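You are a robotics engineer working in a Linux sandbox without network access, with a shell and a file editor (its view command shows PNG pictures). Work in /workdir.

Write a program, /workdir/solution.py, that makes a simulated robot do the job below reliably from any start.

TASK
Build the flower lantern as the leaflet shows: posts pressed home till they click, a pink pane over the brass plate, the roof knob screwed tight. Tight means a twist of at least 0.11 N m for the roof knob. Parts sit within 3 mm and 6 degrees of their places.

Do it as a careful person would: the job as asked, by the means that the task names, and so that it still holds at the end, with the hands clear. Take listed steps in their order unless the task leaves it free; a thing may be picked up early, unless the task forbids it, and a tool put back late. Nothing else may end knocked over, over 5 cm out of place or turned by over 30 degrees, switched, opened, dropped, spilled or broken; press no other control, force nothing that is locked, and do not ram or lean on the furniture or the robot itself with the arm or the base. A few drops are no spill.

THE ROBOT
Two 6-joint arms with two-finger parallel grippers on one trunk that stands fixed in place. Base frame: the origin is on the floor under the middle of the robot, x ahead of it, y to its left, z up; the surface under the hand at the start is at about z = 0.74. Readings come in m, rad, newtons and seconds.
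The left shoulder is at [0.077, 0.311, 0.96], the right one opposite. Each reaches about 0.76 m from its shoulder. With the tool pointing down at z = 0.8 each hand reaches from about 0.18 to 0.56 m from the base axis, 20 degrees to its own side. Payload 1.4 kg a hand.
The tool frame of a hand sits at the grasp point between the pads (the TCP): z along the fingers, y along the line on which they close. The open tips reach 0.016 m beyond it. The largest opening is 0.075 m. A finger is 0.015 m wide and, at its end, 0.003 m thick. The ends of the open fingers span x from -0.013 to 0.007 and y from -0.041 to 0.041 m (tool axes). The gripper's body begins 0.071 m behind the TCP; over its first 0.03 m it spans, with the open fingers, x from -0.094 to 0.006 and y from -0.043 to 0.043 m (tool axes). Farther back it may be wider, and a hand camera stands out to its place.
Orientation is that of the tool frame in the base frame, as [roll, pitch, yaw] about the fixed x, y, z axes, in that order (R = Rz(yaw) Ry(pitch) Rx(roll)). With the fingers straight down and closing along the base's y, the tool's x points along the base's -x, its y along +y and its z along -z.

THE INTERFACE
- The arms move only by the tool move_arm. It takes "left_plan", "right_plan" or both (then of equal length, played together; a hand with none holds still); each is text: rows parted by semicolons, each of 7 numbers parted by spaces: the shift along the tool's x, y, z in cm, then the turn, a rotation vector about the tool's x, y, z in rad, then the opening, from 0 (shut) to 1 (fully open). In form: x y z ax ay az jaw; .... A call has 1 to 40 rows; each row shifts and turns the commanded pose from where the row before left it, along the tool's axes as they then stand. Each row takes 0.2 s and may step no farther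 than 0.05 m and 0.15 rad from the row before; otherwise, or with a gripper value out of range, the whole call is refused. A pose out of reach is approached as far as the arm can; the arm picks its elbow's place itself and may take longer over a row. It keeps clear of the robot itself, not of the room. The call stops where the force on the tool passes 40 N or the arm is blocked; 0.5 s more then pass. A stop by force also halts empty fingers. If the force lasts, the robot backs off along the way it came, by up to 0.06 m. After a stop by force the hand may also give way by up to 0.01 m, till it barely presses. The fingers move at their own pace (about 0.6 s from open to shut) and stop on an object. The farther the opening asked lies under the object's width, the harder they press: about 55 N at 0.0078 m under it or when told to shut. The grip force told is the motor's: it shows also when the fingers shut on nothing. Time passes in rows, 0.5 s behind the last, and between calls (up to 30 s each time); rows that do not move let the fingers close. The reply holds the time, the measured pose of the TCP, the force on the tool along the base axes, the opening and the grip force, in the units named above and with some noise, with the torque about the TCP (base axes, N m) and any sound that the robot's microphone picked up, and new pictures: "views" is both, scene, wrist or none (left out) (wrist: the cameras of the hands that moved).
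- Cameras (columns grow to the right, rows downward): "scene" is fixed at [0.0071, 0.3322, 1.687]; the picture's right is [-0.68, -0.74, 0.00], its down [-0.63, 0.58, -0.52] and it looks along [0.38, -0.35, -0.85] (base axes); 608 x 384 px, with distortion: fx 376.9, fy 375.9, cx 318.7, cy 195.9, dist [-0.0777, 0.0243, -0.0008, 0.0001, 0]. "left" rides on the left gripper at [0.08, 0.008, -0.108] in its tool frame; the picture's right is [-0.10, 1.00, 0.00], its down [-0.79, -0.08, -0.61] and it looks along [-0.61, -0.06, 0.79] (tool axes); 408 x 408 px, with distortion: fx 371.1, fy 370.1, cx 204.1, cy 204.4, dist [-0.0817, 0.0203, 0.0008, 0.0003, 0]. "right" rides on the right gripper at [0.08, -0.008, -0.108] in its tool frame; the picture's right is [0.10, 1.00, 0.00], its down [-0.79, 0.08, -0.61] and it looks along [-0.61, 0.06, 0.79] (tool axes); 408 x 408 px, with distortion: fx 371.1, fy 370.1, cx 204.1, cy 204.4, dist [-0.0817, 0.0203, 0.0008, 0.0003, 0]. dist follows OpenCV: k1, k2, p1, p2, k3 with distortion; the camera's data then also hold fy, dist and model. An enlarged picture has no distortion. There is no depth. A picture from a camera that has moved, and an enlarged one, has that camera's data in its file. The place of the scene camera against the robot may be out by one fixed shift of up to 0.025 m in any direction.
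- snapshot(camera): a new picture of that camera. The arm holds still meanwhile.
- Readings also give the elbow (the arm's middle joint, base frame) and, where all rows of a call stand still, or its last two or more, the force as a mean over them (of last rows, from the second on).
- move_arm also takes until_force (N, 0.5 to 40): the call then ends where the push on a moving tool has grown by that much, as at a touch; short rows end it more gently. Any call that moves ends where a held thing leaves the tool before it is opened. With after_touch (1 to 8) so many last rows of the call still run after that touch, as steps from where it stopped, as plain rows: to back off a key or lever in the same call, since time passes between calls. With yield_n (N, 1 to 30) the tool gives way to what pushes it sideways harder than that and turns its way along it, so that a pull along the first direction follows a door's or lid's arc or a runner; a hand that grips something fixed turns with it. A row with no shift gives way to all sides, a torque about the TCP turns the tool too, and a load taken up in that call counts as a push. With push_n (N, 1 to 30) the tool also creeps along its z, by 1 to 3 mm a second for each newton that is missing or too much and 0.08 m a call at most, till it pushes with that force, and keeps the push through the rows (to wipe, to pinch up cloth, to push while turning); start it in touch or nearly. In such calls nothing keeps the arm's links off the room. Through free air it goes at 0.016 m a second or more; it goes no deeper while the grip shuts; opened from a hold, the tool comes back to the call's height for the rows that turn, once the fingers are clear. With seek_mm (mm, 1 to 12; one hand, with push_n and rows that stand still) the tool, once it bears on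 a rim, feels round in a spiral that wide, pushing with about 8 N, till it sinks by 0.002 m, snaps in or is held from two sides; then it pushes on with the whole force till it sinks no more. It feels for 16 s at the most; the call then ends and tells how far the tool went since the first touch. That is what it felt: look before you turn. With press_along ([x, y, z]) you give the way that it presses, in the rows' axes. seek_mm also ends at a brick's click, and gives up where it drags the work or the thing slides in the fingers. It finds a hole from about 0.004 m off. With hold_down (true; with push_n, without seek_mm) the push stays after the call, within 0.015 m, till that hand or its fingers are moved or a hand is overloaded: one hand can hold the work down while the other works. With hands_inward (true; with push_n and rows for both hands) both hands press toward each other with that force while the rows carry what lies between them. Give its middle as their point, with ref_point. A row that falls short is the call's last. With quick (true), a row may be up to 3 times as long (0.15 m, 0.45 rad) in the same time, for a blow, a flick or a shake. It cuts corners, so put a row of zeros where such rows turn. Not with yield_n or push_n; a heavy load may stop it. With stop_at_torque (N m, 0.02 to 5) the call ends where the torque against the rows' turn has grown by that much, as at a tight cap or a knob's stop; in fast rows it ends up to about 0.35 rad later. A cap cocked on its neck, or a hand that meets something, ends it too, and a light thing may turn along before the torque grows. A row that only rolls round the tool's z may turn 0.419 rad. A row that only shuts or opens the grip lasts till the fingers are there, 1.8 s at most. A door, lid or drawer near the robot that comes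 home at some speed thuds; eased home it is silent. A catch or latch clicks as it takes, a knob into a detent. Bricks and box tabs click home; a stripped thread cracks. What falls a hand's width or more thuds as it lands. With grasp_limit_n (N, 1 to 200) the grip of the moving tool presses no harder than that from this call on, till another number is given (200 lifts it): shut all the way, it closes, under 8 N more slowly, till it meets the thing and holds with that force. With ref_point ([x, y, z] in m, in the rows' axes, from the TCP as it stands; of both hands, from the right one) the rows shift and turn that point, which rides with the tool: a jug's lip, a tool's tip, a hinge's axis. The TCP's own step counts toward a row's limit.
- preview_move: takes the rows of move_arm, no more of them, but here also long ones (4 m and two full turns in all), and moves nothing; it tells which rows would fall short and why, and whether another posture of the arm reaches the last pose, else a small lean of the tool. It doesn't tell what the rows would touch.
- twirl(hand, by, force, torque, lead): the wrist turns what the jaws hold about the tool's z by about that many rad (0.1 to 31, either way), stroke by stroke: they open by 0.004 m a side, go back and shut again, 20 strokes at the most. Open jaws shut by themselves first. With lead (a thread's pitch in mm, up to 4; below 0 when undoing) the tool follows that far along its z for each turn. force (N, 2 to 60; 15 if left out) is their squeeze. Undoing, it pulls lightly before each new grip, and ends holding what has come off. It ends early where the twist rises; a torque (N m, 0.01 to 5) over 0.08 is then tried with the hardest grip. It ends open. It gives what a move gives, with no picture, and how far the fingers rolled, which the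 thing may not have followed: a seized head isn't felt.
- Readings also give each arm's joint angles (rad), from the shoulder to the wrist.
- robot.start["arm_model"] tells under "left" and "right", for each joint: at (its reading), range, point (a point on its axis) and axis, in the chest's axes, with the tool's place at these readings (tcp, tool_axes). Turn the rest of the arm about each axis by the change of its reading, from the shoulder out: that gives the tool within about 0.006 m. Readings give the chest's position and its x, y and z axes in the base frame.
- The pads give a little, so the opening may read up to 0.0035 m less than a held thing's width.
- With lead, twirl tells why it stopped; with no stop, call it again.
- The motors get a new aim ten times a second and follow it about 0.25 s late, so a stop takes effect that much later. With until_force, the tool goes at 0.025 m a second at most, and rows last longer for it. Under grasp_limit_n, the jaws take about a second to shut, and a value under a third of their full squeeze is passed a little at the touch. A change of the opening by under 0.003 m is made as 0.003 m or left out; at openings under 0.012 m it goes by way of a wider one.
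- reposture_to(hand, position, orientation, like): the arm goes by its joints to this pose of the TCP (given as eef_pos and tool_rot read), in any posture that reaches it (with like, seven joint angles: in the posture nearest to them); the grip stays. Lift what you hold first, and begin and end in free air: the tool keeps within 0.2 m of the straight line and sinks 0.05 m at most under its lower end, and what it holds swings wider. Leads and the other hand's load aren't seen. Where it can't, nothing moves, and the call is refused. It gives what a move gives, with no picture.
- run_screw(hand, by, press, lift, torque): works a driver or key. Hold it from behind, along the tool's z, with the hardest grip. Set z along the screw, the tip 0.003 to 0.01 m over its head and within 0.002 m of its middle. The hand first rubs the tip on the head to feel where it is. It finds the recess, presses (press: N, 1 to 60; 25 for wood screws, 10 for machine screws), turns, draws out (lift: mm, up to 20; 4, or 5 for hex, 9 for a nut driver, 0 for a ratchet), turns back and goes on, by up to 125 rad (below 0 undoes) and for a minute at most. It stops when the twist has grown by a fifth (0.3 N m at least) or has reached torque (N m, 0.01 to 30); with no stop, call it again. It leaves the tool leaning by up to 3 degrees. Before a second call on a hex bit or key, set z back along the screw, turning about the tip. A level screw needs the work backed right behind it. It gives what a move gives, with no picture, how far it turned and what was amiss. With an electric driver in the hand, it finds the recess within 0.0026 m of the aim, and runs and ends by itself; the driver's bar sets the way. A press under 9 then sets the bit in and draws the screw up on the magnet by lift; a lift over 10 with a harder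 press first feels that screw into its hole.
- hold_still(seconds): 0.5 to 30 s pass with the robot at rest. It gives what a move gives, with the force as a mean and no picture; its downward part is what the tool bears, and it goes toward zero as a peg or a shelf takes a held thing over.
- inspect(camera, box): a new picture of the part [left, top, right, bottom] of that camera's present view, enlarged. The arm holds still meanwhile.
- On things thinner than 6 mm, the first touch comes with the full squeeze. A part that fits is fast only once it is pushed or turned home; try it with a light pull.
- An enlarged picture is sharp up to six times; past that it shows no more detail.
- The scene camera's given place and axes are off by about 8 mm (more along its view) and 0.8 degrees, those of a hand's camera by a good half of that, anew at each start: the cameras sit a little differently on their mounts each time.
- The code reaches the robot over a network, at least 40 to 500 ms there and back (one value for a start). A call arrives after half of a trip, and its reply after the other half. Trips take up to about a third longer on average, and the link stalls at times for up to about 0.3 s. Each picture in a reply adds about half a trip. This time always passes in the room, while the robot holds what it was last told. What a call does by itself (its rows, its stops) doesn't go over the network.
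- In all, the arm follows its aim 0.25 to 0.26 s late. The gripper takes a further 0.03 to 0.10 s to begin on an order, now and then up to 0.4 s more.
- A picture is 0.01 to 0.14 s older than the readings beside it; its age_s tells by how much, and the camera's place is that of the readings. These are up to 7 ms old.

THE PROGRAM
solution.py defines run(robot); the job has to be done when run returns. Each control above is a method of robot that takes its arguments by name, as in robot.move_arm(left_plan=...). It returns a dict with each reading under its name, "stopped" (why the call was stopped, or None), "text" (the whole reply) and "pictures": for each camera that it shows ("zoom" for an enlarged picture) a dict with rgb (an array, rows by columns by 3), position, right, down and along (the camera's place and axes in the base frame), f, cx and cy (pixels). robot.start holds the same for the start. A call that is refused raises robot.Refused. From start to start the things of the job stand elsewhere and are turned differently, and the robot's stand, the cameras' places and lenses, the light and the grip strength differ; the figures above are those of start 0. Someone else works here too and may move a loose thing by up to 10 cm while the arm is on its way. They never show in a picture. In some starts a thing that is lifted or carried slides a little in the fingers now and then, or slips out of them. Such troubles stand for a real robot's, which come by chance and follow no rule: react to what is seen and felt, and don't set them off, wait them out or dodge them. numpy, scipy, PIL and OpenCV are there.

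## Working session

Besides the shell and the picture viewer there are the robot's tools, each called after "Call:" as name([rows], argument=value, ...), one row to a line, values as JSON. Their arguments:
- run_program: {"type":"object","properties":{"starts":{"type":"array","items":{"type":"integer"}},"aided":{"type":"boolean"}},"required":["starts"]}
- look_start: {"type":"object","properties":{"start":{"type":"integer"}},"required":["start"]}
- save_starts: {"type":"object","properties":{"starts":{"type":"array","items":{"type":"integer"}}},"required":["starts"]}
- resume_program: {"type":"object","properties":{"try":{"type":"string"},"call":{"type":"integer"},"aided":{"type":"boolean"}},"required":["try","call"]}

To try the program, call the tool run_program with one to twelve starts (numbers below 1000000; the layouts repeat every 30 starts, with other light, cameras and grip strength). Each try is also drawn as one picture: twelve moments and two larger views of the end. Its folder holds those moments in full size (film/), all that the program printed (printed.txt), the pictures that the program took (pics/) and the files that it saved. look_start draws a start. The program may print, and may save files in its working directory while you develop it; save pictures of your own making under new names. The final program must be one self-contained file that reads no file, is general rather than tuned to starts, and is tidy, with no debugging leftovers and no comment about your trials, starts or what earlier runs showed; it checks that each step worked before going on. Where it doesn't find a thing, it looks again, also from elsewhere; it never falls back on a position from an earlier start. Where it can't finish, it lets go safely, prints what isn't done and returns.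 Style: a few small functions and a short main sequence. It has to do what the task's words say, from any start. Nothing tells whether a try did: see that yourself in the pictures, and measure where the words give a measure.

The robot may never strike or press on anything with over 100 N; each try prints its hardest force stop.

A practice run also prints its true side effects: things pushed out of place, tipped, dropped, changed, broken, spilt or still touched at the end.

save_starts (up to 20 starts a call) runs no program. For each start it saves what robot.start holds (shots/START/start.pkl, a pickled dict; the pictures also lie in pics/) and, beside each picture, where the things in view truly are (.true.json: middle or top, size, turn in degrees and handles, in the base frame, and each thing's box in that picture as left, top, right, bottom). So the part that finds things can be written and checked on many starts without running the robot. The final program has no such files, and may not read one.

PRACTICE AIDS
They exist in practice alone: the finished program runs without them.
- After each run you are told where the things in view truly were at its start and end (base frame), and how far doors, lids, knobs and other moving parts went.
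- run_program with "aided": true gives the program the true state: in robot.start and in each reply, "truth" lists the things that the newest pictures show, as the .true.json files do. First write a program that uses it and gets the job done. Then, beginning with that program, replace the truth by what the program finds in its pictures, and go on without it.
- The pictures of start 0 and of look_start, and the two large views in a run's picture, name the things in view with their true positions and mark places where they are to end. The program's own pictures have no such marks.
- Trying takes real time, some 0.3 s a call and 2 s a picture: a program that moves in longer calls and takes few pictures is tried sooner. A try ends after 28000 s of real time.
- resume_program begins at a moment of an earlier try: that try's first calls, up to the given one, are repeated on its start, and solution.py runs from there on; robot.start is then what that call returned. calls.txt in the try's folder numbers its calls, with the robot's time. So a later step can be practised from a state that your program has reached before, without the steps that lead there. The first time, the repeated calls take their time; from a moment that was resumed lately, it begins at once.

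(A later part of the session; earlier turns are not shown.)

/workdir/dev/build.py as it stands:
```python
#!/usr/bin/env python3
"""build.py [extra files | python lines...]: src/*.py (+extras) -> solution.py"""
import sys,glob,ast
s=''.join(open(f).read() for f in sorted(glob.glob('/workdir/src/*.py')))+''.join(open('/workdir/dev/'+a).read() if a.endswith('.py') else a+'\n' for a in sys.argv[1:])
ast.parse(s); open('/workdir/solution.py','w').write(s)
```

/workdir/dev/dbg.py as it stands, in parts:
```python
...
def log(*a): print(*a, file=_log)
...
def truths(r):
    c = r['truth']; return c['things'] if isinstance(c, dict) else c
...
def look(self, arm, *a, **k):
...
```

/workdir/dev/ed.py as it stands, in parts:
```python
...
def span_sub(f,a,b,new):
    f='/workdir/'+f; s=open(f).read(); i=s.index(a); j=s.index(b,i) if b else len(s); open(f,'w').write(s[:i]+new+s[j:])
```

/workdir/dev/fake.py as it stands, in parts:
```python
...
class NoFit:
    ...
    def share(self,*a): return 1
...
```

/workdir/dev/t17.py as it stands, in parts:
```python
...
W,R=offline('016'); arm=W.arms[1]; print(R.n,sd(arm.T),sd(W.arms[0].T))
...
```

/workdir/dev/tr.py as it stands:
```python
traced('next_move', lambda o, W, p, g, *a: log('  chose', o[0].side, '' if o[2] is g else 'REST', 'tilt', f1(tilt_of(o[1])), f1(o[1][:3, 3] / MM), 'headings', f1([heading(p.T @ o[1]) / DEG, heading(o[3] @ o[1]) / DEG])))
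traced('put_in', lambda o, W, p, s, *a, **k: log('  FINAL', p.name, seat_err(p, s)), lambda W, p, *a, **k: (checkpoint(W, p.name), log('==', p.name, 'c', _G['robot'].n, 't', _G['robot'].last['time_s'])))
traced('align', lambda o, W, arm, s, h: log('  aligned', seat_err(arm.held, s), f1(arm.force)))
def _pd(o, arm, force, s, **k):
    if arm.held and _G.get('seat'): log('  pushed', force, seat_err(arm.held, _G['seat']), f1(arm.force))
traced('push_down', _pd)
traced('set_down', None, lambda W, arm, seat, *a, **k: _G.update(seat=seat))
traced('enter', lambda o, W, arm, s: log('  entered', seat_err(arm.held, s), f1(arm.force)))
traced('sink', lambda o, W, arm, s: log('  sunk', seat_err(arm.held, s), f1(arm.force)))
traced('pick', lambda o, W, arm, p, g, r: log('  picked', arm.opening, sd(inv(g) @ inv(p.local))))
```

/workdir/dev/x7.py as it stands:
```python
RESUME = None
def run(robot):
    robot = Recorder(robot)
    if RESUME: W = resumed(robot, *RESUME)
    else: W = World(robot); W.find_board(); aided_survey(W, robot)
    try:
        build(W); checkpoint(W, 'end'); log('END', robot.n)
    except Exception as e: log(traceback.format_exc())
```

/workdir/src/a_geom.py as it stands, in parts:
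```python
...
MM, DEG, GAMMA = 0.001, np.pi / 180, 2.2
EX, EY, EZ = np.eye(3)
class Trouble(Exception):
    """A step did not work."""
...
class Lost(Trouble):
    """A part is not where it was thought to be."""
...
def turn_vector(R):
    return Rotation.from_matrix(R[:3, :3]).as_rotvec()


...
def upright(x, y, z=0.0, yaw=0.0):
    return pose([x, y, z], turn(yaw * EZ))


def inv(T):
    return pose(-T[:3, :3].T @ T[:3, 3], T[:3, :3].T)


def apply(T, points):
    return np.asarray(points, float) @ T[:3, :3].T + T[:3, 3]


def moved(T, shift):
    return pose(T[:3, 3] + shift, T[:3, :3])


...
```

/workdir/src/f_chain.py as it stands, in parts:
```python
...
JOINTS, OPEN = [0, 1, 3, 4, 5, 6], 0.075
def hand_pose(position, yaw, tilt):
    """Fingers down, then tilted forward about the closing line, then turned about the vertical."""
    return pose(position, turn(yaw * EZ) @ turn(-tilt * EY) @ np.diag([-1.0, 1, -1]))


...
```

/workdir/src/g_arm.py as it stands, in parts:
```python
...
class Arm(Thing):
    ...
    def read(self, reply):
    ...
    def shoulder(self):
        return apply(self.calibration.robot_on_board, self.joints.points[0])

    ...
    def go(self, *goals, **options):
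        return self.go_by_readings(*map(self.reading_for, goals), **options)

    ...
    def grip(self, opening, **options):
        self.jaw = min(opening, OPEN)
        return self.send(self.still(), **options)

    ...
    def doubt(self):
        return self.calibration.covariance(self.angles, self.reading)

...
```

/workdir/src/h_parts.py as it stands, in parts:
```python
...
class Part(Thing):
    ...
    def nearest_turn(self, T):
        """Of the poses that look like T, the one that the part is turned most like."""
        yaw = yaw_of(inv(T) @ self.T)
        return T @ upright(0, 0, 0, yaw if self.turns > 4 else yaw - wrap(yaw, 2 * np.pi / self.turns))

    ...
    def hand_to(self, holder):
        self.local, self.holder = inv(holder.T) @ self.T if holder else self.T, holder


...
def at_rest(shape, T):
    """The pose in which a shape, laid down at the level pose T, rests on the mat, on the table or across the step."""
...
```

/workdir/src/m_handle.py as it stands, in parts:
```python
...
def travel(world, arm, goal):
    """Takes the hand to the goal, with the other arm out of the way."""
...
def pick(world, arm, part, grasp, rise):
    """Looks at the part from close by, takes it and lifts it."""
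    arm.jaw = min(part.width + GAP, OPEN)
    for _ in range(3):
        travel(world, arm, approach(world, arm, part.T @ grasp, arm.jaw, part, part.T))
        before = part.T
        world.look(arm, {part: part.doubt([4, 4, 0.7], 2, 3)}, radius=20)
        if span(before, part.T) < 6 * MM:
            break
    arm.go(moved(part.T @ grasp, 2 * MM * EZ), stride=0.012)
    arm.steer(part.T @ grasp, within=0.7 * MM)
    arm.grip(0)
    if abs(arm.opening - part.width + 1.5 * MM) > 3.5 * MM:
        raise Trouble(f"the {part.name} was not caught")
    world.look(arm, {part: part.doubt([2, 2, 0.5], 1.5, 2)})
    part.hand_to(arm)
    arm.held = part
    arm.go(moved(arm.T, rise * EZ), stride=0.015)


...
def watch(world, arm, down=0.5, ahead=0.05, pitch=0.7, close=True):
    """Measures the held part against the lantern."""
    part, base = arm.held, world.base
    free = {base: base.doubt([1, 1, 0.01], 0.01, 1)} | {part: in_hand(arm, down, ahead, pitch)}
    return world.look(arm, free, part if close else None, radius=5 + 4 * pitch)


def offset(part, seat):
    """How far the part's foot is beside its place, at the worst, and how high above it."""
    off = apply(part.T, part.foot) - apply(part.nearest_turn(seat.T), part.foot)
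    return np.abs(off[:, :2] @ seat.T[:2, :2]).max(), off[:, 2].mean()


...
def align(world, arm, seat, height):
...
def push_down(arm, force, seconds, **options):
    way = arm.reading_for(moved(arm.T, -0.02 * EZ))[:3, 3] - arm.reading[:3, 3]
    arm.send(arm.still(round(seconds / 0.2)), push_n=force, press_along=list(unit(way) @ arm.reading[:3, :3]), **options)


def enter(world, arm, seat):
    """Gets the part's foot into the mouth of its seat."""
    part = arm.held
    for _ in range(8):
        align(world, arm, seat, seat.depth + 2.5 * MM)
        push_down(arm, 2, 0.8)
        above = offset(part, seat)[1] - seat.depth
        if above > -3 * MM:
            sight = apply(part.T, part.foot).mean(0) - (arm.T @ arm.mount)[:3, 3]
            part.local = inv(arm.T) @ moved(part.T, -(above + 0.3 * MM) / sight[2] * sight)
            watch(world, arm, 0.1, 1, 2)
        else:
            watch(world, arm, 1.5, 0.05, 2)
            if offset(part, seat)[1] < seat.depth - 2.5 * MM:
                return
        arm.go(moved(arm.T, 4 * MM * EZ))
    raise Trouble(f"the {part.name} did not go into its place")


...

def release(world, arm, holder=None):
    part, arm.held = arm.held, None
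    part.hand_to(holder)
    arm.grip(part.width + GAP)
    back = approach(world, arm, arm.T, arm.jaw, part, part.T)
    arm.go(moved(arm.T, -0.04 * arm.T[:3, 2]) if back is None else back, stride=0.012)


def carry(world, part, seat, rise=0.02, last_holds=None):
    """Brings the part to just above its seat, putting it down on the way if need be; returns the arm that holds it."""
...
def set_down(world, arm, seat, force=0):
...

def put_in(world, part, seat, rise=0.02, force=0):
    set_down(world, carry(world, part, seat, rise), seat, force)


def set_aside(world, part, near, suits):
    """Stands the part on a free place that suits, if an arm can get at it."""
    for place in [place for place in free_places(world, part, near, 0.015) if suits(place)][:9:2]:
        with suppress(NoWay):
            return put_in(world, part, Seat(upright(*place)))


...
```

View /workdir/start0/pics/000_scene.png

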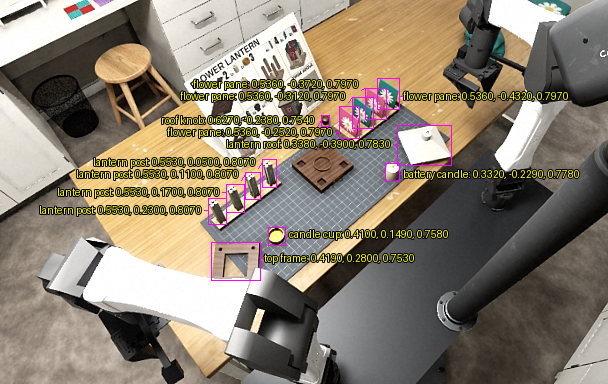

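```bash
cd /workdir; cat runs/020_start23/log.txt | head -70; cat runs/021_start23/log.txt | head -70; cat dev/x8.py
```

```text
== cup c 28 t 55.9
  chose right  tilt 20.0 -0.0,-3.1,25.4 headings 45.0,30.0
  n0029 pick r board 162/164  3.2,-0.8,1.9,0.2,0.6,-0.1 | cup 48/63 0.1,0.1,0.0,0.1,0.2,0.0
  n0033 pick r board 116/117  1.1,-0.6,0.4,0.1,0.3,-0.1 | cup 35/50 0.6,0.1,-0.1,0.1,-0.1,0.0
  picked 0.0428 0.6,-0.0,0.4,-0.1,0.1,-0.1
  n0036 watch r board 68/69  1.1,1.2,0.4,-0.1,0.3,-0.1 | base 122/155 0.1,-0.0,-0.0,-0.0,-0.0,0.1 | cup 39/50 -0.0,-0.0,-0.1,-0.1,-0.0,0.0
  n0042 watch r board 64/66  -0.0,-0.6,-0.7,0.1,0.0,-0.0 | base 144/185 0.1,0.0,-0.0,-0.0,-0.0,0.1 | cup 56/94 -0.0,0.0,0.0,0.1,-0.0,0.0
  n0048 watch r board 62/65  0.6,-0.3,0.2,0.0,0.1,-0.0 | base 134/186 0.0,-0.0,-0.0,-0.0,-0.0,-0.0 | cup 59/94 0.0,0.0,0.0,0.0,-0.0,-0.0
  n0053 watch r board 62/65  0.1,-1.3,-0.2,0.1,-0.0,0.1 | base 135/189 0.1,0.1,-0.0,-0.0,-0.0,-0.0 | cup 60/94 0.0,0.0,0.0,-0.0,0.0,-0.0
  n0057 watch r board 64/67  -0.2,0.1,-0.1,0.0,-0.0,-0.1 | base 132/185 -0.0,-0.1,-0.0,-0.0,-0.0,0.0 | cup 60/94 -0.0,-0.0,-0.0,-0.0,0.0,0.0
  aligned -0.0,-0.2,8.4,-0.0,0.0,0.0 -4.4,-1.3,-1.4
  pushed 2 0.1,-0.4,7.1,-0.0,0.0,0.0 -3.2,-1.1,0.7
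  n0060 watch r board 62/64  -0.2,0.1,-0.3,-0.0,-0.0,-0.0 | base 136/187 0.1,-0.0,-0.0,-0.0,-0.0,0.0 | cup 62/98 0.1,0.6,0.1,0.9,-0.0,-0.0
  n0068 watch r board 65/68  -0.1,-0.1,-0.2,0.0,0.0,0.0 | base 145/191 -0.1,0.0,-0.0,-0.0,-0.0,-0.0 | cup 63/96 -0.0,0.0,0.0,0.0,0.0,0.0
  aligned 0.1,-0.3,8.4,-0.1,-0.0,0.0 -7.4,-2.9,-0.1
  pushed 2 0.1,-1.7,4.9,-0.4,-0.0,-0.0 0.8,-0.4,1.4
  n0071 watch r board 62/65  -0.1,0.2,-0.4,-0.0,-0.0,-0.1 | base 133/194 0.1,0.1,-0.0,-0.0,0.0,-0.0 | cup 72/102 -0.1,-0.4,0.0,-0.5,-0.0,0.0
  n0078 watch r board 66/68  0.6,0.4,0.5,-0.0,0.1,-0.1 | base 135/185 -0.1,-0.1,0.0,-0.0,-0.0,0.0 | cup 70/102 0.0,-0.0,0.0,0.0,-0.0,0.0
  aligned 0.1,-0.1,7.8,0.0,0.1,-0.0 0.6,-0.1,-2.3
  pushed 2 0.3,0.9,6.2,0.3,0.1,0.0 1.3,0.4,1.4
  n0081 watch r board 63/66  -0.4,-0.0,-0.3,0.0,-0.1,-0.0 | base 138/188 0.2,0.0,-0.0,-0.0,-0.0,0.0 | cup 62/98 0.1,0.2,0.0,0.3,0.1,-0.0
  n0086 watch r board 65/68  0.4,0.0,0.4,-0.0,0.1,-0.0 | base 144/189 -0.2,0.0,0.0,-0.0,-0.0,-0.1 | cup 61/96 -0.0,0.0,0.0,0.0,0.1,-0.0
  aligned 0.2,-0.0,8.0,0.1,0.2,0.0 -0.9,0.0,-3.1
  pushed 2 0.0,-0.6,6.9,0.0,0.2,-0.0 2.0,1.4,0.1
  n0089 watch r board 64/67  -0.0,-0.1,-0.2,0.0,0.0,-0.0 | base 139/191 0.1,0.1,-0.0,-0.0,-0.0,-0.0 | cup 58/97 0.1,0.4,0.1,0.6,-0.0,-0.0
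  n0095 watch r board 66/68  0.0,-0.6,-0.1,0.0,0.0,0.1 | base 150/194 -0.2,-0.0,0.0,-0.0,-0.0,0.0 | cup 58/97 0.0,-0.0,0.0,-0.0,-0.0,-0.0
  n0098 watch r board 66/69  -0.0,-0.6,-0.1,0.0,-0.0,0.1 | base 144/191 0.1,0.1,-0.0,-0.0,-0.0,0.0 | cup 57/97 0.0,-0.0,0.0,-0.0,-0.0,-0.0
  aligned 0.8,0.2,9.4,0.1,-0.0,-0.0 -5.4,-2.6,0.0
  pushed 2 0.7,-0.3,5.9,-0.1,-0.0,-0.0 -1.8,-2.8,0.6
  n0101 watch r board 63/66  -0.1,-0.0,-0.1,-0.0,-0.0,0.0 | base 150/194 0.0,-0.0,-0.0,-0.0,-0.0,-0.0 | cup 58/97 0.1,0.0,0.0,0.1,-0.0,-0.0
  n0105 watch r board 66/67  0.6,-0.3,0.4,0.0,0.1,0.0 | base 143/192 -0.2,0.0,0.0,-0.0,-0.0,0.0 | cup 57/97 0.0,-0.0,0.0,-0.0,-0.0,-0.0
  aligned 0.6,-0.1,7.7,-0.1,-0.1,-0.0 0.1,-1.2,-3.0
  pushed 2 -0.1,-0.5,6.7,-0.2,-0.1,-0.0 2.6,0.9,-0.2
  n0108 watch r board 66/69  -0.2,-0.3,-0.3,0.0,-0.0,0.1 | base 148/194 0.2,0.0,-0.0,-0.0,-0.0,0.0 | cup 56/97 0.1,0.3,0.1,0.5,-0.0,-0.0
  n0112 watch r board 67/70  0.4,0.3,0.2,0.0,0.1,-0.1 | base 149/201 -0.0,-0.1,-0.0,-0.0,-0.0,-0.0 | cup 56/103 0.0,-0.0,0.0,-0.0,0.0,-0.0
  aligned 0.1,-0.3,8.1,0.0,-0.0,0.0 0.4,-0.9,-3.0
  pushed 2 0.3,-0.2,7.7,0.1,-0.0,-0.0 1.7,0.7,-0.8
  n0115 watch r board 67/70  -0.4,0.1,-0.3,0.0,-0.1,-0.0 | base 153/202 0.1,0.0,-0.0,-0.0,0.0,-0.0 | cup 53/105 0.3,0.5,0.1,0.9,-0.1,-0.0
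  n0120 watch r board 69/72  -0.1,-0.1,-0.5,0.0,-0.0,-0.0 | base 153/207 -0.0,0.1,-0.0,-0.0,-0.0,0.0 | cup 57/108 0.1,-0.1,0.1,-0.2,0.0,-0.0
  aligned 0.3,0.3,10.3,-0.2,-0.2,0.0 -6.7,-2.4,-0.8
  pushed 2 0.1,-1.2,7.6,-0.6,-0.1,0.0 -3.8,-0.3,0.4
  n0123 watch r board 69/71  0.0,-0.0,0.0,0.1,0.0,0.0 | base 163/207 -0.1,-0.1,-0.0,0.0,-0.0,-0.0 | cup 51/110 0.1,0.4,0.2,0.9,-0.0,-0.0
Traceback (most recent call last):
  File "solution.py", line 1469, in run
    build(W); checkpoint(W, 'end'); log('END', robot.n)
    ~~~~~^^^
  File "solution.py", line 1327, in build
    put_in(world, world.cup, Seat(upright(0, 0, DECK), base, 6))
    ~~~~~~^^^^^^^^^^^^^^^^^^^^^^^^^^^^^^^^^^^^^^^^^^^^^^^^^^^^^^
  File "solution.py", line 1429, in wrapper
    out = fn(*a, **k)
  File "solution.py", line 1299, in put_in
    set_down(world, carry(world, part, seat, rise), seat, force)
    ~~~~~~~~^^^^^^^^^^^^^^^^^^^^^^^^^^^^^^^^^^^^^^^^^^^^^^^^^^^^
  File "solution.py", line 1429, in wrapper
    out = fn(*a, **k)
  File "solution.py", line 1287, in set_down
    enter(world, arm, seat)
    ~~~~~^^^^^^^^^^^^^^^^^^
  File "solution.py", line 1429, in wrapper
    out = fn(*a, **k)
  File "solution.py", line 1250, in enter
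    raise Trouble(f"the {part.name} did not go into its place")
<run_path>.Trouble: the cup did not go into its place

  n0029 run r board 246/247  0.7,-1.3,-0.3,0.3,0.3,0.0
push 2 0.8 0.9,0.2,-0.9 | -0.6,-0.5,-1.5 | 0.0,0.0,-0.2 0.4,-0.4,0.4
push 2 1.6 -0.0,0.3,-1.8 | 0.0,-0.4,-3.3 | -1.4,-1.2,-3.8 -1.1,-0.3,1.7
push 2 3 -1.2,-0.3,-9.3 | 0.3,-0.2,-7.7 | -1.0,-0.6,-8.6 -3.9,-2.5,1.1
push 4 0.8 -0.5,-0.1,-3.4 | -0.5,-0.1,-2.9 | -0.0,-0.4,-3.9 -0.6,0.2,1.8
push 4 1.6 -0.5,-0.3,-7.9 | -0.0,0.2,-8.0 | -0.3,-0.3,-8.2 -0.9,-0.5,1.4
push 8 0.8 -0.4,0.4,-7.8 | -0.0,-0.4,-8.4 | -0.5,-0.5,-8.8 1.2,0.6,1.8
push 8 1.6 -0.3,-0.2,-18.7 | -0.4,-0.2,-18.9 | -0.4,-0.2,-18.9 0.0,0.4,2.9
push 4 1.6 yield -1.5,-0.0,-9.0 | -0.6,-0.6,-8.6 | -0.8,0.1,-8.1 -1.5,-0.8,0.6
plain 0.005 0.1,-0.2,-2.0 | -0.3,0.2,-1.3 | 0.0,-0.3,-2.0 | 0.0,-0.2,-1.9 | -0.1,-0.6,-2.0 | 0.3,-0.3,-3.3 | -0.5,-0.2,-2.2 | 0.1,0.1,-2.8 0.1,-0.5,2.1
plain 0.001 -1.6,-0.2,-3.0 | 0.6,-1.0,-3.1 | -0.8,-0.8,-2.8 | 0.3,0.0,-2.8 | -0.5,0.1,-3.0 | 0.7,0.1,-2.5 | -1.2,-0.3,-2.9 | -0.4,0.9,-2.8 0.2,-0.8,1.5
plain 0.0004 -0.9,-0.9,-3.4 | -0.9,0.5,-2.9 | -0.8,-0.1,-3.6 | -1.4,-1.2,-3.4 | -0.3,-0.9,-3.4 | 0.2,0.7,-3.6 | -1.1,0.0,-3.4 | 0.2,0.0,-4.0 -3.5,-2.3,0.2
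    c160 move_arm {'until_force': 6} stopped in row 6 (right hand): the force on the tool changed by as much as was asked; the commanded pose now lies on the row's line, as far along as the tool got
until -0.9,-0.5,-3.1 | 0.3,-1.3,-3.3 | -0.4,0.5,-2.6 | -0.9,0.0,-3.9 | -0.4,-0.6,-2.9 | -0.8,-0.6,-3.6 | -0.7,0.1,-2.5 | 0.4,-0.2,-3.8 -2.3,-0.9,1.4
yield 0.1,-0.4,-2.5 | 0.1,-0.1,-2.0 | 0.0,-0.3,-2.3 | -0.4,0.2,-2.7 | -0.8,-0.6,-2.3 | 0.0,-0.2,-2.6 | -1.4,0.0,-2.9 | -0.7,0.1,-3.2 -1.2,-1.0,1.1
  n0187 run r board 121/126  0.8,0.3,-0.4,0.0,0.1,-0.2
touch 2 3.8,0.1 0.2,-0.3,7.4
   later 0.1 0.4,-0.1,6.4
touch 2 2.6,0.4 -3.5,-1.7,4.8
   later 0.4 -3.1,-1.8,6.1
touch 4 1.8,0.3 0.8,-0.1,6.7
   later 0.3 1.2,1.1,7.9
touch 8 2.2,-0.2 -3.3,-1.5,10.9
   later -0.2 -3.1,-1.5,10.2
  n0200 run r board 114/116  -0.2,-1.1,-0.9,0.1,-0.0,0.1
0.7
time_s: 327.6
left_eef_pos: [0.2356, 0.4184, 0.9889]
left_tool_rot: [3.138, -0.047, 3.124]
left_wrist_force: [-0.1, -0.4, -0.1]
left_mean force: [0.1, -0.1, 0.08]
left_moment: [-0.04, -0.01, 0.0]
left_opening: 0.0751
left_finger_force: 0.1
left_joint angles: [-0.476, -0.051, 0.0, 1.85, 1.382, 1.595, -0.492]
left_elbow: [0.0659, 0.3029, 1.224]
right_eef_pos: [0.3685, -0.1417, 0.7622]
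right_tool_rot: [3.122, 0.106, -2.791]
right_wrist_force: [-3.1, -1.5, 10.2]
right_mean force: [-3.01, -1.7, 10.55]
right_moment: [0.01, -0.15, 0.01]
right_opening: 0.0
right_finger_force: 38.8
right_joint angles: [0.457, 0.63, 0.0, 1.906, 0.497, 1.564, 0.106]
right_elbow: [0.2182, -0.222, 1.173]
right joints allow a turn about the tool's z of: [1.92, -2.269]
chest position: [-0.0002, -0.0001, 0.9599]
chest axes: [[1.0, 0.0, 0.0001], [0.0, 1.0, 0.0], [-0.0001, 0.0, 1.0]]
    c203 move_arm {'until_force': 3} stopped in row 3 (right hand): the force on the tool changed by as much as was asked; the commanded pose now lies on the row's line, as far along as the tool got
until 3 True 1.3,1.5 -2.9,-1.1,1.3
    c205 move_arm {'until_force': 5} stopped in row 7 (right hand): the force on the tool changed by as much as was asked; the commanded pose now lies on the row's line, as far along as the tool got
until 5 True 3.5,1.1 0.1,-0.2,0.9
    c207 move_arm {'until_force': 8} stopped in row 8 (right hand): the force on the tool changed by as much as was asked; the commanded pose now lies on the row's line, as far along as the tool got
until 8 True 5.5,1.1 2.3,0.9,0.6
def run(robot):
    robot = Recorder(robot); W = resumed(robot, '019_start23', 28); arm = W.arms[1]
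    arm.jaw = 0
    top = hand_pose([-.125, -.035, .085], 20 * DEG, 10 * DEG)
    travel(W, arm, top); W.look(arm)
    def trial(name, fn, reps=3):
        out = []
        for i in range(reps):
            arm.go(top); arm.steer(top, within=1 * MM); a = arm.T; fn(); out.append(f1((arm.T[:3, 3] - a[:3, 3]) / MM))
        log(name, ' | '.join(out), f1(arm.force))
    for force, secs in ((2, .8), (2, 1.6), (2, 3), (4, .8), (4, 1.6), (8, .8), (8, 1.6)):
        trial(f'push {force} {secs}', lambda: push_down(arm, force, secs))
    trial('push 4 1.6 yield', lambda: push_down(arm, 4, 1.6, yield_n=1))
    for stride, n in ((.005, 8), (.001, 8), (.0004, 8)):
        trial(f'plain {stride}', lambda: arm.go(moved(arm.T, -4.9 * MM * EZ), stride=stride), n)
    trial('until', lambda: arm.go(moved(arm.T, -4.9 * MM * EZ), stride=.001, until_force=6), 8)
    trial('yield', lambda: arm.go(moved(arm.T, -4.9 * MM * EZ), stride=.001, yield_n=1), 8)
    top = hand_pose([-.125, -.035, .022], 20 * DEG, 10 * DEG); arm.go(top); W.look(arm)
    tip = lambda: min(apply(arm.T, np.array([[7, 0, 16], [-8, 0, 16]]) * MM)[:, 2]) / MM
    for force, secs in ((2, 3), (2, 3), (4, 3), (8, 3)):
        arm.go(top); t = tip(); push_down(arm, force, secs); log('touch', force, f1([t, tip()]), f1(arm.force)); arm.send(arm.still(3)); log('   later', f1(tip()), f1(arm.force))
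    W.look(arm); log(f1(tip())); log(arm.reply['text'])
    for u in (3, 5, 8):
        arm.go(top); t = tip(); s = arm.go(moved(arm.T, -12 * MM * EZ), stride=.001, until_force=u); log('until', u, bool(s), f1([t, tip()]), f1(arm.force))
    arm.go(top)
```

```bash
cd /workdir/dev; cat ed.py; python3 - <<'E'
from ed import *
span_sub('m_handle.py','def enter(','def release(','''def pressing(arm):
    return arm.force[2] > 4.5


def enter(world, arm, seat):
    """Gets the part's foot into the mouth of its seat."""
    part = arm.held
    for _ in range(8):
        align(world, arm, seat, seat.depth + 2.5 * MM)
        push_down(arm, 5, 1.2)
        above = offset(part, seat)[1] - seat.depth
        if above > -2.5 * MM and pressing(arm):
            sight = apply(part.T, part.foot).mean(0) - (arm.T @ arm.mount)[:3, 3]
            part.local = inv(arm.T) @ moved(part.T, -(above + 0.3 * MM) / sight[2] * sight)
            watch(world, arm, 0.1, 1, 3)
        else:
            watch(world, arm, 1.5, 0.05, 2)
            if offset(part, seat)[1] < seat.depth - 2.5 * MM:
                return
        arm.go(moved(arm.T, 4 * MM * EZ))
    raise Trouble(f"the {part.name} did not go into its place")


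def sink(world, arm, seat):
    """Lowers the part in its guides till it stands."""
    for _ in range(6):
        height = offset(arm.held, seat)[1]
        if height < 1.5 * MM and pressing(arm):
            return
        push_down(arm, 6, np.clip(0.6 + height / 0.008, 0.6, 3))


''')
E
./build.py dbg.py tr.py x7.py "RESUME=('019_start23',28)"
```

```text
def sub(f,a,b,n=1):
    f='/workdir/'+f; s=open(f).read(); assert a in s,(f,a); open(f,'w').write(s.replace(a,b))
def span_sub(f,a,b,new):
    f='/workdir/'+f; s=open(f).read(); i=s.index(a); j=s.index(b,i) if b else len(s); open(f,'w').write(s[:i]+new+s[j:])Traceback (most recent call last):
  File "<stdin>", line 2, in <module>
  File "/workdir/dev/ed.py", line 4, in span_sub
    f='/workdir/'+f; s=open(f).read(); i=s.index(a); j=s.index(b,i) if b else len(s); open(f,'w').write(s[:i]+new+s[j:])
                       ~~~~^^^
FileNotFoundError: [Errno 2] No such file or directory: '/workdir/m_handle.py'
```

```bash
cd /workdir/dev; cat > ed.py <<'E'
import os
def _p(f): return next(p for p in ('/workdir/'+f,'/workdir/src/'+f,'/workdir/dev/'+f) if os.path.exists(p))
def sub(f,a,b,n=1):
    f=_p(f); s=open(f).read(); assert a in s,(f,a); open(f,'w').write(s.replace(a,b))
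def span_sub(f,a,b,new):
    f=_p(f); s=open(f).read(); i=s.index(a); j=s.index(b,i) if b else len(s); open(f,'w').write(s[:i]+new+s[j:])
E
python3 - <<'E'
from ed import *
span_sub('m_handle.py','def enter(','def release(','''def pressing(arm):
    return arm.force[2] > 4.5


def enter(world, arm, seat):
    """Gets the part's foot into the mouth of its seat."""
    part = arm.held
    for _ in range(8):
        align(world, arm, seat, seat.depth + 2.5 * MM)
        push_down(arm, 5, 1.2)
        above = offset(part, seat)[1] - seat.depth
        if above > -2.5 * MM and pressing(arm):
            sight = apply(part.T, part.foot).mean(0) - (arm.T @ arm.mount)[:3, 3]
            part.local = inv(arm.T) @ moved(part.T, -(above + 0.3 * MM) / sight[2] * sight)
            watch(world, arm, 0.1, 1, 3)
        else:
            watch(world, arm, 1.5, 0.05, 2)
            if offset(part, seat)[1] < seat.depth - 2.5 * MM:
                return
        arm.go(moved(arm.T, 4 * MM * EZ))
    raise Trouble(f"the {part.name} did not go into its place")


def sink(world, arm, seat):
    """Lowers the part in its guides till it stands."""
    for _ in range(6):
        height = offset(arm.held, seat)[1]
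        if height < 1.5 * MM and pressing(arm):
            return
        push_down(arm, 6, np.clip(0.6 + height / 0.008, 0.6, 3))


''')
E
./build.py dbg.py tr.py x7.py "RESUME=('019_start23',28)"
```

```text
(no output)
```

Call:
resume_program(try="019_start23", call=28, aided=true)

```text
start 23: the program ran to its end; ended at 107 s after 39 calls; force stops 0; side effects: none; picture: runs/022_start23/film.png
truly, at the start (base frame, m): candle cup middle [0.399, 0.12, 0.758], turned -45.0 degrees; battery candle middle [0.464, 0.259, 0.778], turned -24.0 degrees; flower pane middle [0.536, -0.252, 0.797], turned 0.0 degrees; flower pane middle [0.536, -0.312, 0.797], turned 0.0 degrees; flower pane middle [0.536, -0.432, 0.797], turned 0.0 degrees; flower pane middle [0.536, -0.372, 0.797], turned 0.0 degrees; top frame middle [0.327, 0.248, 0.753], turned 6.0 degrees; lantern roof middle [0.327, -0.411, 0.783], turned -171.0 degrees; lantern post middle [0.553, 0.23, 0.807], turned -90.0 degrees; lantern post middle [0.553, 0.17, 0.807], turned -90.0 degrees; lantern post middle [0.553, 0.11, 0.807], turned -90.0 degrees; lantern post middle [0.553, 0.05, 0.807], turned -90.0 degrees; roof knob middle [0.312, -0.294, 0.762], turned 111.0 degrees; lantern base middle [0.493, -0.1, 0.763], turned -90.0 degrees; work board middle [0.448, -0.1, 0.753], turned -90.0 degrees
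truly, at the end (base frame, m): candle cup middle [0.492, -0.1, 0.782], turned -60.0 degrees; battery candle middle [0.42, 0.215, 0.778], turned -24.0 degrees; flower pane middle [0.536, -0.252, 0.797], turned 0.0 degrees; flower pane middle [0.536, -0.312, 0.797], turned 0.0 degrees; flower pane middle [0.536, -0.432, 0.797], turned 0.0 degrees; flower pane middle [0.536, -0.372, 0.797], turned 0.0 degrees; top frame middle [0.327, 0.248, 0.753], turned 6.0 degrees; lantern roof middle [0.327, -0.411, 0.783], turned -171.0 degrees; lantern post middle [0.553, 0.23, 0.807], turned -90.0 degrees; lantern post middle [0.553, 0.17, 0.807], turned -90.0 degrees; lantern post middle [0.553, 0.11, 0.807], turned -90.0 degrees; lantern post middle [0.553, 0.05, 0.807], turned -90.0 degrees; roof knob middle [0.312, -0.294, 0.762], turned 111.0 degrees; lantern base middle [0.493, -0.1, 0.763], turned -90.0 degrees; work board middle [0.448, -0.1, 0.753], turned -90.0 degrees
```

```bash
cd /workdir; cut -c1-190 runs/022_start23/log.txt | grep -v '^ *[~^]' | head -70
```

```text
== cup c 28 t 55.9
  chose right  tilt 20.0 -0.0,-3.1,25.4 headings 45.0,30.0
  n0029 pick r board 160/162  3.2,-1.0,2.3,0.2,0.6,-0.2 | cup 53/63 0.1,0.0,0.1,0.1,0.1,-0.0
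  n0034 pick r board 121/122  1.1,-1.6,0.3,0.2,0.2,0.1 | cup 37/52 0.6,0.0,-0.2,-0.2,0.2,-0.0
  picked 0.0428 -0.3,0.0,-0.8,0.2,-0.1,-0.3
  n0037 watch r board 70/70  0.7,-1.2,-0.1,0.2,0.2,0.1 | base 111/148 0.0,0.1,-0.0,-0.0,-0.0,0.1 | cup 39/52 -0.0,-0.0,-0.1,-0.1,-0.0,0.0
  n0047 watch r board 64/67  0.2,0.5,-0.5,-0.1,0.0,-0.1 | base 144/188 0.2,0.0,-0.0,-0.0,-0.0,-0.0 | cup 63/100 -0.0,-0.0,0.0,-0.0,-0.0,0.0
  n0051 watch r board 65/65  -0.1,0.3,-0.1,-0.0,0.0,-0.1 | base 143/188 -0.1,-0.1,-0.0,-0.0,-0.0,-0.0 | cup 63/100 -0.0,0.0,-0.0,0.0,-0.0,-0.0
  aligned -0.7,0.3,9.2,-0.0,0.0,-0.0 -3.6,-2.1,-0.3
  pushed 5 -0.0,-0.2,-1.3,-0.2,0.0,-0.0 -5.4,-1.8,5.6
  n0054 watch r board 58/61  -0.5,0.4,-1.1,-0.0,-0.1,-0.1 | base 142/188 0.4,-0.1,-0.0,-0.0,0.0,0.1 | cup 63/76 -0.0,0.0,-0.0,0.1,-0.0,-0.0
  entered -0.7,-0.3,-0.1,-0.0,0.0,0.0 -5.4,-1.8,5.6
  sunk -0.7,-0.3,-0.1,-0.0,0.0,0.0 -5.4,-1.8,5.6
  n0058 set_down r board 72/73  0.2,-0.5,0.3,0.1,0.0,0.1 | base 160/194 -0.3,-0.1,0.0,0.0,-0.0,-0.1 | cup 49/50 -0.1,0.0,0.0,0.1,-0.0,0.0
  FINAL cup -0.8,-0.3,-0.1,0.1,-0.0,-0.0
== candle c 59 t 91.2
  chose left  tilt 30.0 -4.3,-1.2,38.4 headings -9.0,-45.2
  n0061 pick l board 115/140  3.0,0.0,-2.5,0.1,0.0,-0.1 | candle 21/61 -1.1,1.1,-0.0,-0.9,1.4,-0.0
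Traceback (most recent call last):
  File "solution.py", line 1473, in run
    build(W); checkpoint(W, 'end'); log('END', robot.n)
  File "solution.py", line 1332, in build
    put_in(world, world.candle, Seat(upright(0, 0, 4 * MM), world.cup, 16))
  File "solution.py", line 1433, in wrapper
    out = fn(*a, **k)
  File "solution.py", line 1303, in put_in
    set_down(world, carry(world, part, seat, rise), seat, force)
  File "solution.py", line 1278, in carry
    pick(world, arm, part, grasp, rise)
  File "solution.py", line 1433, in wrapper
    out = fn(*a, **k)
  File "solution.py", line 1186, in pick
    raise Trouble(f"the {part.name} was not caught")
<run_path>.Trouble: the candle was not caught
```

```bash
cd /workdir/dev; python3 - <<'E'
from ed import *
sub('m_handle.py','''        world.look(arm, {part: part.doubt([4, 4, 0.7], 2, 3)}, radius=20)
''','''        if world.look(arm, {part: part.doubt([4, 4, 0.7], 2, 3)}, radius=20).share(part) < 0.5:
            raise Lost(f"the {part.name} is not where it was")
''')
sub('m_handle.py','raise Trouble(f"the {part.name} was not caught")','raise Lost(f"the {part.name} was not caught")')
span_sub('m_handle.py','def put_in(','def set_aside(','''def in_place(part, seat):
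    miss = inv(part.nearest_turn(seat.T)) @ part.T
    within = 2.5 * MM if seat.holder else 10 * MM
    return np.linalg.norm(miss[:3, 3]) < within and np.linalg.norm(turn_vector(miss)) < 5 * DEG


def put_in(world, part, seat, rise=0.02, force=0):
    for _ in range(5):
        if in_place(part, seat):
            return
        try:
            set_down(world, carry(world, part, seat, rise), seat, force)
        except Lost as trouble:
            print(trouble)
            find_again(world, part)
    raise Trouble(f"the {part.name} is not in its place")


''')
E
cat >> dbg.py <<'E'
def find_again(W, part):
    log('  FIND', part.name)
    for arm in W.arms:
        if arm.held: arm.held.hand_to(None); arm.held = None; arm.grip(OPEN)
    arm = min(W.arms, key=lambda a: math.dist(a.T[:3, 3], part.T[:3, 3]))
    T = hand_pose([arm.shoulder[0] + .24, part.T[1, 3], .235], 0, 0)
    travel(W, arm, T); r = W.arms[0].robot.snapshot(camera='scene')
    off = -W.stand.local[:3, 3]; off = np.array([round((off[0] - .443) / .05) * .05 + .443, round(off[1] / .05) * .05, .748])
    t = min([t for t in truths(r) if t['name'].split()[-1] == part.name], key=lambda t: math.dist(np.array(t['centre']) - off, part.T[:3, 3]))
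    log('  truth', t); c = np.array(t['centre']) - off
    part.holder, part.local = None, at_rest(part.shape, upright(c[0], c[1], 0, t['yaw'] * DEG))
E
./build.py dbg.py tr.py x7.py "RESUME=('022_start23',59)"
```

```text
(no output)
```

Call:
resume_program(try="022_start23", call=59, aided=true)

```text
start 23: the program ran to its end; ended at 348 s after 214 calls; force stops 1, the hardest at 40 N; side effects: none; picture: runs/023_start23/film.png
truly, at the start (base frame, m): candle cup middle [0.399, 0.12, 0.758], turned -45.0 degrees; battery candle middle [0.464, 0.259, 0.778], turned -24.0 degrees; flower pane middle [0.536, -0.252, 0.797], turned 0.0 degrees; flower pane middle [0.536, -0.312, 0.797], turned 0.0 degrees; flower pane middle [0.536, -0.432, 0.797], turned 0.0 degrees; flower pane middle [0.536, -0.372, 0.797], turned 0.0 degrees; top frame middle [0.327, 0.248, 0.753], turned 6.0 degrees; lantern roof middle [0.327, -0.411, 0.783], turned -171.0 degrees; lantern post middle [0.553, 0.23, 0.807], turned -90.0 degrees; lantern post middle [0.553, 0.17, 0.807], turned -90.0 degrees; lantern post middle [0.553, 0.11, 0.807], turned -90.0 degrees; lantern post middle [0.553, 0.05, 0.807], turned -90.0 degrees; roof knob middle [0.312, -0.294, 0.762], turned 111.0 degrees; lantern base middle [0.493, -0.1, 0.763], turned -90.0 degrees; work board middle [0.448, -0.1, 0.753], turned -90.0 degrees
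truly, at the end (base frame, m): candle cup middle [0.358, -0.171, 0.782], turned -63.0 degrees; battery candle middle [0.351, -0.175, 0.811], turned -74.0 degrees; flower pane middle [0.536, -0.252, 0.797], turned 0.0 degrees; flower pane middle [0.536, -0.312, 0.797], turned 0.0 degrees; flower pane middle [0.536, -0.432, 0.797], turned 0.0 degrees; flower pane middle [0.536, -0.372, 0.797], turned 0.0 degrees; top frame middle [0.327, 0.248, 0.753], turned 6.0 degrees; lantern roof middle [0.327, -0.411, 0.783], turned -171.0 degrees; lantern post middle [0.401, -0.219, 0.821], turned -92.0 degrees; roof knob middle [0.312, -0.294, 0.762], turned 111.0 degrees; lantern base middle [0.358, -0.172, 0.763], turned -93.0 degrees; work board middle [0.448, -0.1, 0.753], turned -90.0 degrees; lantern leaflet middle [0.766, -0.167, 0.873], turned -86.0 degrees
the candle is not where it was
the post is not where it was
```

```bash
cd /workdir; cat > dev/lg <<'E'
#!/bin/bash
# lg RUN [from-pattern] [n lines]
f=$(ls -d /workdir/runs/$1*)/log.txt
sed -n "/${2:-.}/,\$p" $f | grep -v '^ *[~^]\|^  File\|^    [a-z][a-z_]*[( ]' | sed 's/-0\.0\b/0/g; s/\b0\.0\b/0/g; s/\b0\./\./g' | cut -c1-${4:-170} | head -${3:-80}
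E
chmod +x dev/lg; dev/lg 023 . 100
```

```text
== cup c 59 t 91.2
  FINAL cup -.8,-.3,-.1,.1,0,0
== candle c 59 t 91.2
  chose left  tilt 30.0 -4.3,-1.2,38.4 headings -9.0,-45.2
  n0061 pick l board 117/141  2.9,-.1,-2.7,.1,.1,-.1 | candle 19/61 -.3,1.3,-.1,-.7,1.1,0
  FIND candle
  truth {'name': 'battery candle', 'centre': [.42, .215, .778], 'size': [.036, .036, .061], 'yaw': -26.0, 'tilt': 0, 'foot_top_z': [.748, .809]}
  chose left  tilt 30.0 -4.3,-1.2,38.4 headings -11.0,-45.2
  n0065 pick l board 182/185  -.1,.9,-.4,-.1,0,-.2 | candle 46/57 .2,-.3,.2,.3,-.9,0
  n0070 pick l board 136/139  -.4,-.7,-.1,.1,0,.1 | candle 27/43 -.3,-.1,.2,-.1,.2,0
  picked .0347 -.4,-.1,.7,0,-.3,.2
  n0073 watch l board 120/127  .4,1.2,0,-.1,.1,.2 | base 124/141 -.3,0,0,0,0,0 | candle 38/50 -1.2,-.3,.4,-.6,2.2,0
  n0083 watch l board 116/117  .9,1.2,.7,-.3,.2,.1 | base 144/185 0,.2,0,0,0,-.1 | candle 50/71 .1,.1,.1,.1,-.2,0
  n0089 watch l board 120/122  .5,1.0,.4,-.2,0,0 | base 138/173 .1,-.1,0,0,0,0 | candle 53/73 0,0,0,0,0,0
  n0099 watch l board 120/121  -.2,.9,-.2,-.1,0,0 | base 136/168 0,-.1,0,0,0,0 | candle 53/73 0,0,0,0,0,0
  aligned .2,.9,17.7,.1,-.1,0 -4.4,5.6,-1.8
  pushed 5 .6,.3,3.8,.2,-.3,0 -.7,.7,1.4
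  n0102 watch l board 99/99  -.2,.4,-.5,0,0,0 | base 146/182 -.1,-.3,0,0,0,-.1 | candle 18/29 0,0,0,0,0,0
  entered .1,.9,4.3,.2,-.3,0 -.7,.7,1.4
  pushed 6 .5,.8,.3,.2,-.4,0 3.6,-2.7,9.3
  sunk .5,.8,.3,.2,-.4,0 3.6,-2.7,9.3
  n0107 set_down l board 151/151  .4,-1.4,.4,.1,.1,.1 | base 126/168 .1,.6,0,0,0,.1 | candle 32/40 .9,.1,.7,-.1,-.9,0
  FINAL candle 1.4,.9,.9,.1,-1.3,0
== base c 108 t 152.8
  chose right  tilt 10.0 -1.6,0,42.5 headings -.1,0
  n0110 pick r board 62/65  .4,-.3,-.3,0,0,.1 | base 113/149 .2,.3,.1,1.1,-.2,.3
  n0116 pick r board 30/30  .7,.6,-.3,0,.1,-.2 | base 79/108 .1,-.6,-.1,-.3,.2,-.1
  picked .0554 .6,.3,-.4,-.2,-.3,-.1
  n0119 watch r board 40/40  .6,.7,.4,-.1,.2,-.2 | base 73/108 -.2,-.1,-.1,0,.4,0
  pushed 6 1.3,2.1,-.8,.6,-.2,.3 2.2,-.6,6.0
  sunk 1.3,2.1,-.8,.6,-.2,.3 2.2,-.6,6.0
  n0124 set_down r board 144/145  -.5,-.7,.2,0,.1,.2 | base 92/135 .7,-.2,.5,.2,.1,0
  FINAL base 2.0,1.9,-.3,.8,-.2,.3
== post c 125 t 179.8
  chose right  tilt 40.0 -5.8,0,72.8 headings 0,.3
  n0126 pick r board 57/57  .5,-.7,.3,.1,.1,0 | post 88/92 -.2,0,0,0,-.4,-.3
  n0130 pick r board 54/58  .9,.4,-.5,0,.1,-.1 | post 32/41 .4,.3,0,.2,.3,-.3
  picked .019 .3,.1,-.4,0,-.4,-.3
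  n0133 watch r board 163/167  -.4,.1,-.2,-.1,0,.1 | base 16/20 0,-.3,0,0,0,.1 | post 40/55 2.0,-.1,.1,0,-1.7,0
  n0137 watch r board 204/220  -.4,-.1,-.3,-.1,0,.1 | base 36/49 0,-.2,0,0,0,.1 | post 66/83 -.1,.1,0,0,.1,0
  n0140 watch r board 203/215  .2,.6,-.1,-.1,0,-.1 | base 37/49 -.1,-.2,0,0,0,.1 | post 64/83 0,0,0,0,0,0
  aligned 0,.6,14.3,0,.4,.1 -2.6,-1.3,-.8
    c143 move_arm {'push_n': 5} heard: snap
  pushed 5 .3,-.5,1.7,-.4,.3,.1 -3.7,-1.3,11.0
  n0143 watch r board 171/181  -1.1,.5,-.4,-.1,-.2,-.1 | base 42/58 .7,-.3,0,0,0,.2 | post 53/69 .1,0,.6,0,-.1,0
  entered .4,.2,3.4,-.4,0,0 -3.7,-1.3,11.0
  pushed 6 .6,-.1,3.3,-.4,-.1,.1 -2.8,.2,10.3
  pushed 6 .9,-.3,3.4,-.5,-.1,.2 -4.0,.2,9.5
  pushed 6 .9,-.3,3.3,-.5,-.1,.1 -4.3,.1,8.2
  pushed 6 1.1,-.2,3.2,-.5,-.1,.1 -3.3,1.0,8.9
  pushed 6 1.1,-.3,3.2,-.5,-.2,.1 -3.9,-.8,8.4
  pushed 6 1.4,-.3,3.3,-.5,-.2,.1 -5.5,-.2,7.8
  sunk 1.4,-.3,3.3,-.5,-.2,.1 -5.5,-.2,7.8
  pushed 28 57.2,.6,-10.6,-.4,-11.9,-.7 .3,-3.3,18.4
  n0152 watch r board 0/0 ADRIFT 0,0,0,0,0,0 | base 0/56 0,0,0,0,0,0 | post 2/65 -.1,.1,0,0,.1,0
    c155 move_arm {} stops so far: 1, the hardest at 40 N | stopped in row 1 (right hand): the force on the tool passed its limit at 40 N (the readings are from after the
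    c156 move_arm {} stops so far: 1, the hardest at 40 N
  n0156 set_down r board 112/122  .1,-.4,.2,0,0,.1 | base 9/43 -.1,-.2,0,0,0,.1 | post 20/85 .2,.1,0,.2,.5,-.1
  chose right  tilt 10.0 -1.6,0,73.0 headings .1,.9
    c158 move_arm {} stops so far: 1, the hardest at 40 N
  n0158 pick r board 182/204  .3,.8,-.1,-.1,0,-.1 | post 42/107 -1.6,.4,-.2,.3,-1.0,.6
  FIND post
    c160 move_arm {} stops so far: 1, the hardest at 40 N
  truth {'name': 'lantern post', 'centre': [.427, -.203, .821], 'size': [.02, .02, .118], 'yaw': -86.0, 'tilt': 0, 'foot_top_z': [.762, .88]}
  chose right  tilt 10.0 0,-1.6,73.0 headings 4.0,.9
    c162 move_arm {} stops so far: 1, the hardest at 40 N
  n0162 pick r board 215/221  .3,1.1,-.3,-.2,0,-.1 | post 59/101 .6,-.2,.1,-.7,-.1,-1.8
    c164 move_arm {} stops so far: 1, the hardest at 40 N
    c165 move_arm {} stops so far: 1, the hardest at 40 N
    c166 move_arm {} stops so far: 1, the hardest at 40 N
    c167 move_arm {} stops so far: 1, the hardest at 40 N
  n0167 pick r board 117/121  .1,-.9,-.1,0,0,.2 | post 41/63 .6,-.4,.1,-.7,-.2,-.2
    c169 move_arm {} stops so far: 1, the hardest at 40 N
  picked .0194 -.1,.2,-.1,-.1,-.8,0
    c170 move_arm {} stops so far: 1, the hardest at 40 N
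  n0170 watch r board 147/159  .8,.1,.5,.1,.2,-.2 | base 18/67 .2,-.4,0,0,0,-1.1 | post 42/68 .1,-.1,1.6,-.1,-.2,0
    c172 move_arm {} stops so far: 1, the hardest at 40 N
    c173 move_arm {} stops so far: 1, the hardest at 40 N
    c174 move_arm {} stops so far: 1, the hardest at 40 N
    c175 move_arm {} stops so far: 1, the hardest at 40 N
    c176 move_arm {} stops so far: 1, the hardest at 40 N
    c177 move_arm {} stops so far: 1, the hardest at 40 N
  n0177 watch r board 143/155  .2,-.2,.3,.1,0,-.1 | base 29/95 -.4,-.6,0,0,0,-.4 | post 60/105 -.1,.1,-.2,.1,0,0
    c180 move_arm {} stops so far: 1, the hardest at 40 N
    c181 move_arm {} stops so far: 1, the hardest at 40 N
    c182 move_arm {} stops so far: 1, the hardest at 40 N
  n0182 watch r board 147/159  .4,0,.3,0,.1,-.1 | base 30/95 0,-.6,0,0,0,-1.2 | post 61/105 0,-.1,0,-.1,0,0
    c185 move_arm {} stops so far: 1, the hardest at 40 N
  n0185 watch r board 151/167  -.1,0,-.1,0,0,0 | base 34/97 -1.0,-.8,0,0,0,-1.1 | post 57/105 0,0,-.1,0,0,0
    c188 move_arm {} stops so far: 1, the hardest at 40 N
  n0188 watch r board 151/163  .2,.1,.3,.1,0,-.1 | base 36/99 .2,-1.4,0,0,0,-1.0 | post 59/105 0,0,0,0,0,0
  aligned -2.1,.8,14.9,0,-.1,1.8 4.0,2.1,-4.7
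    c191 move_arm {'push_n': 5} stops so far: 1, the hardest at 40 N
  pushed 5 -1.9,1.3,6.2,.1,-.1,1.4 .7,.3,-1.3
  n0191 watch r board 142/156  .1,0,-.2,0,0,0 | base 21/95 .4,.6,0,0,0,-.2 | post 55/91 0,0,-.2,0,0,0
  entered -1.5,.9,6.2,.1,-.1,1.6 .7,.3,-1.3
    c194 move_arm {'push_n': 6} stops so far: 1, the hardest at 40 N
  pushed 6 -2.0,.2,-5.9,0,0,1.6 2.1,.2,3.3
    c195 move_arm {'push_n': 6} stops so far: 1, the hardest at 40 N
  pushed 6 -2.0,.2,-6.1,0,0,1.6 1.7,0,4.8
```

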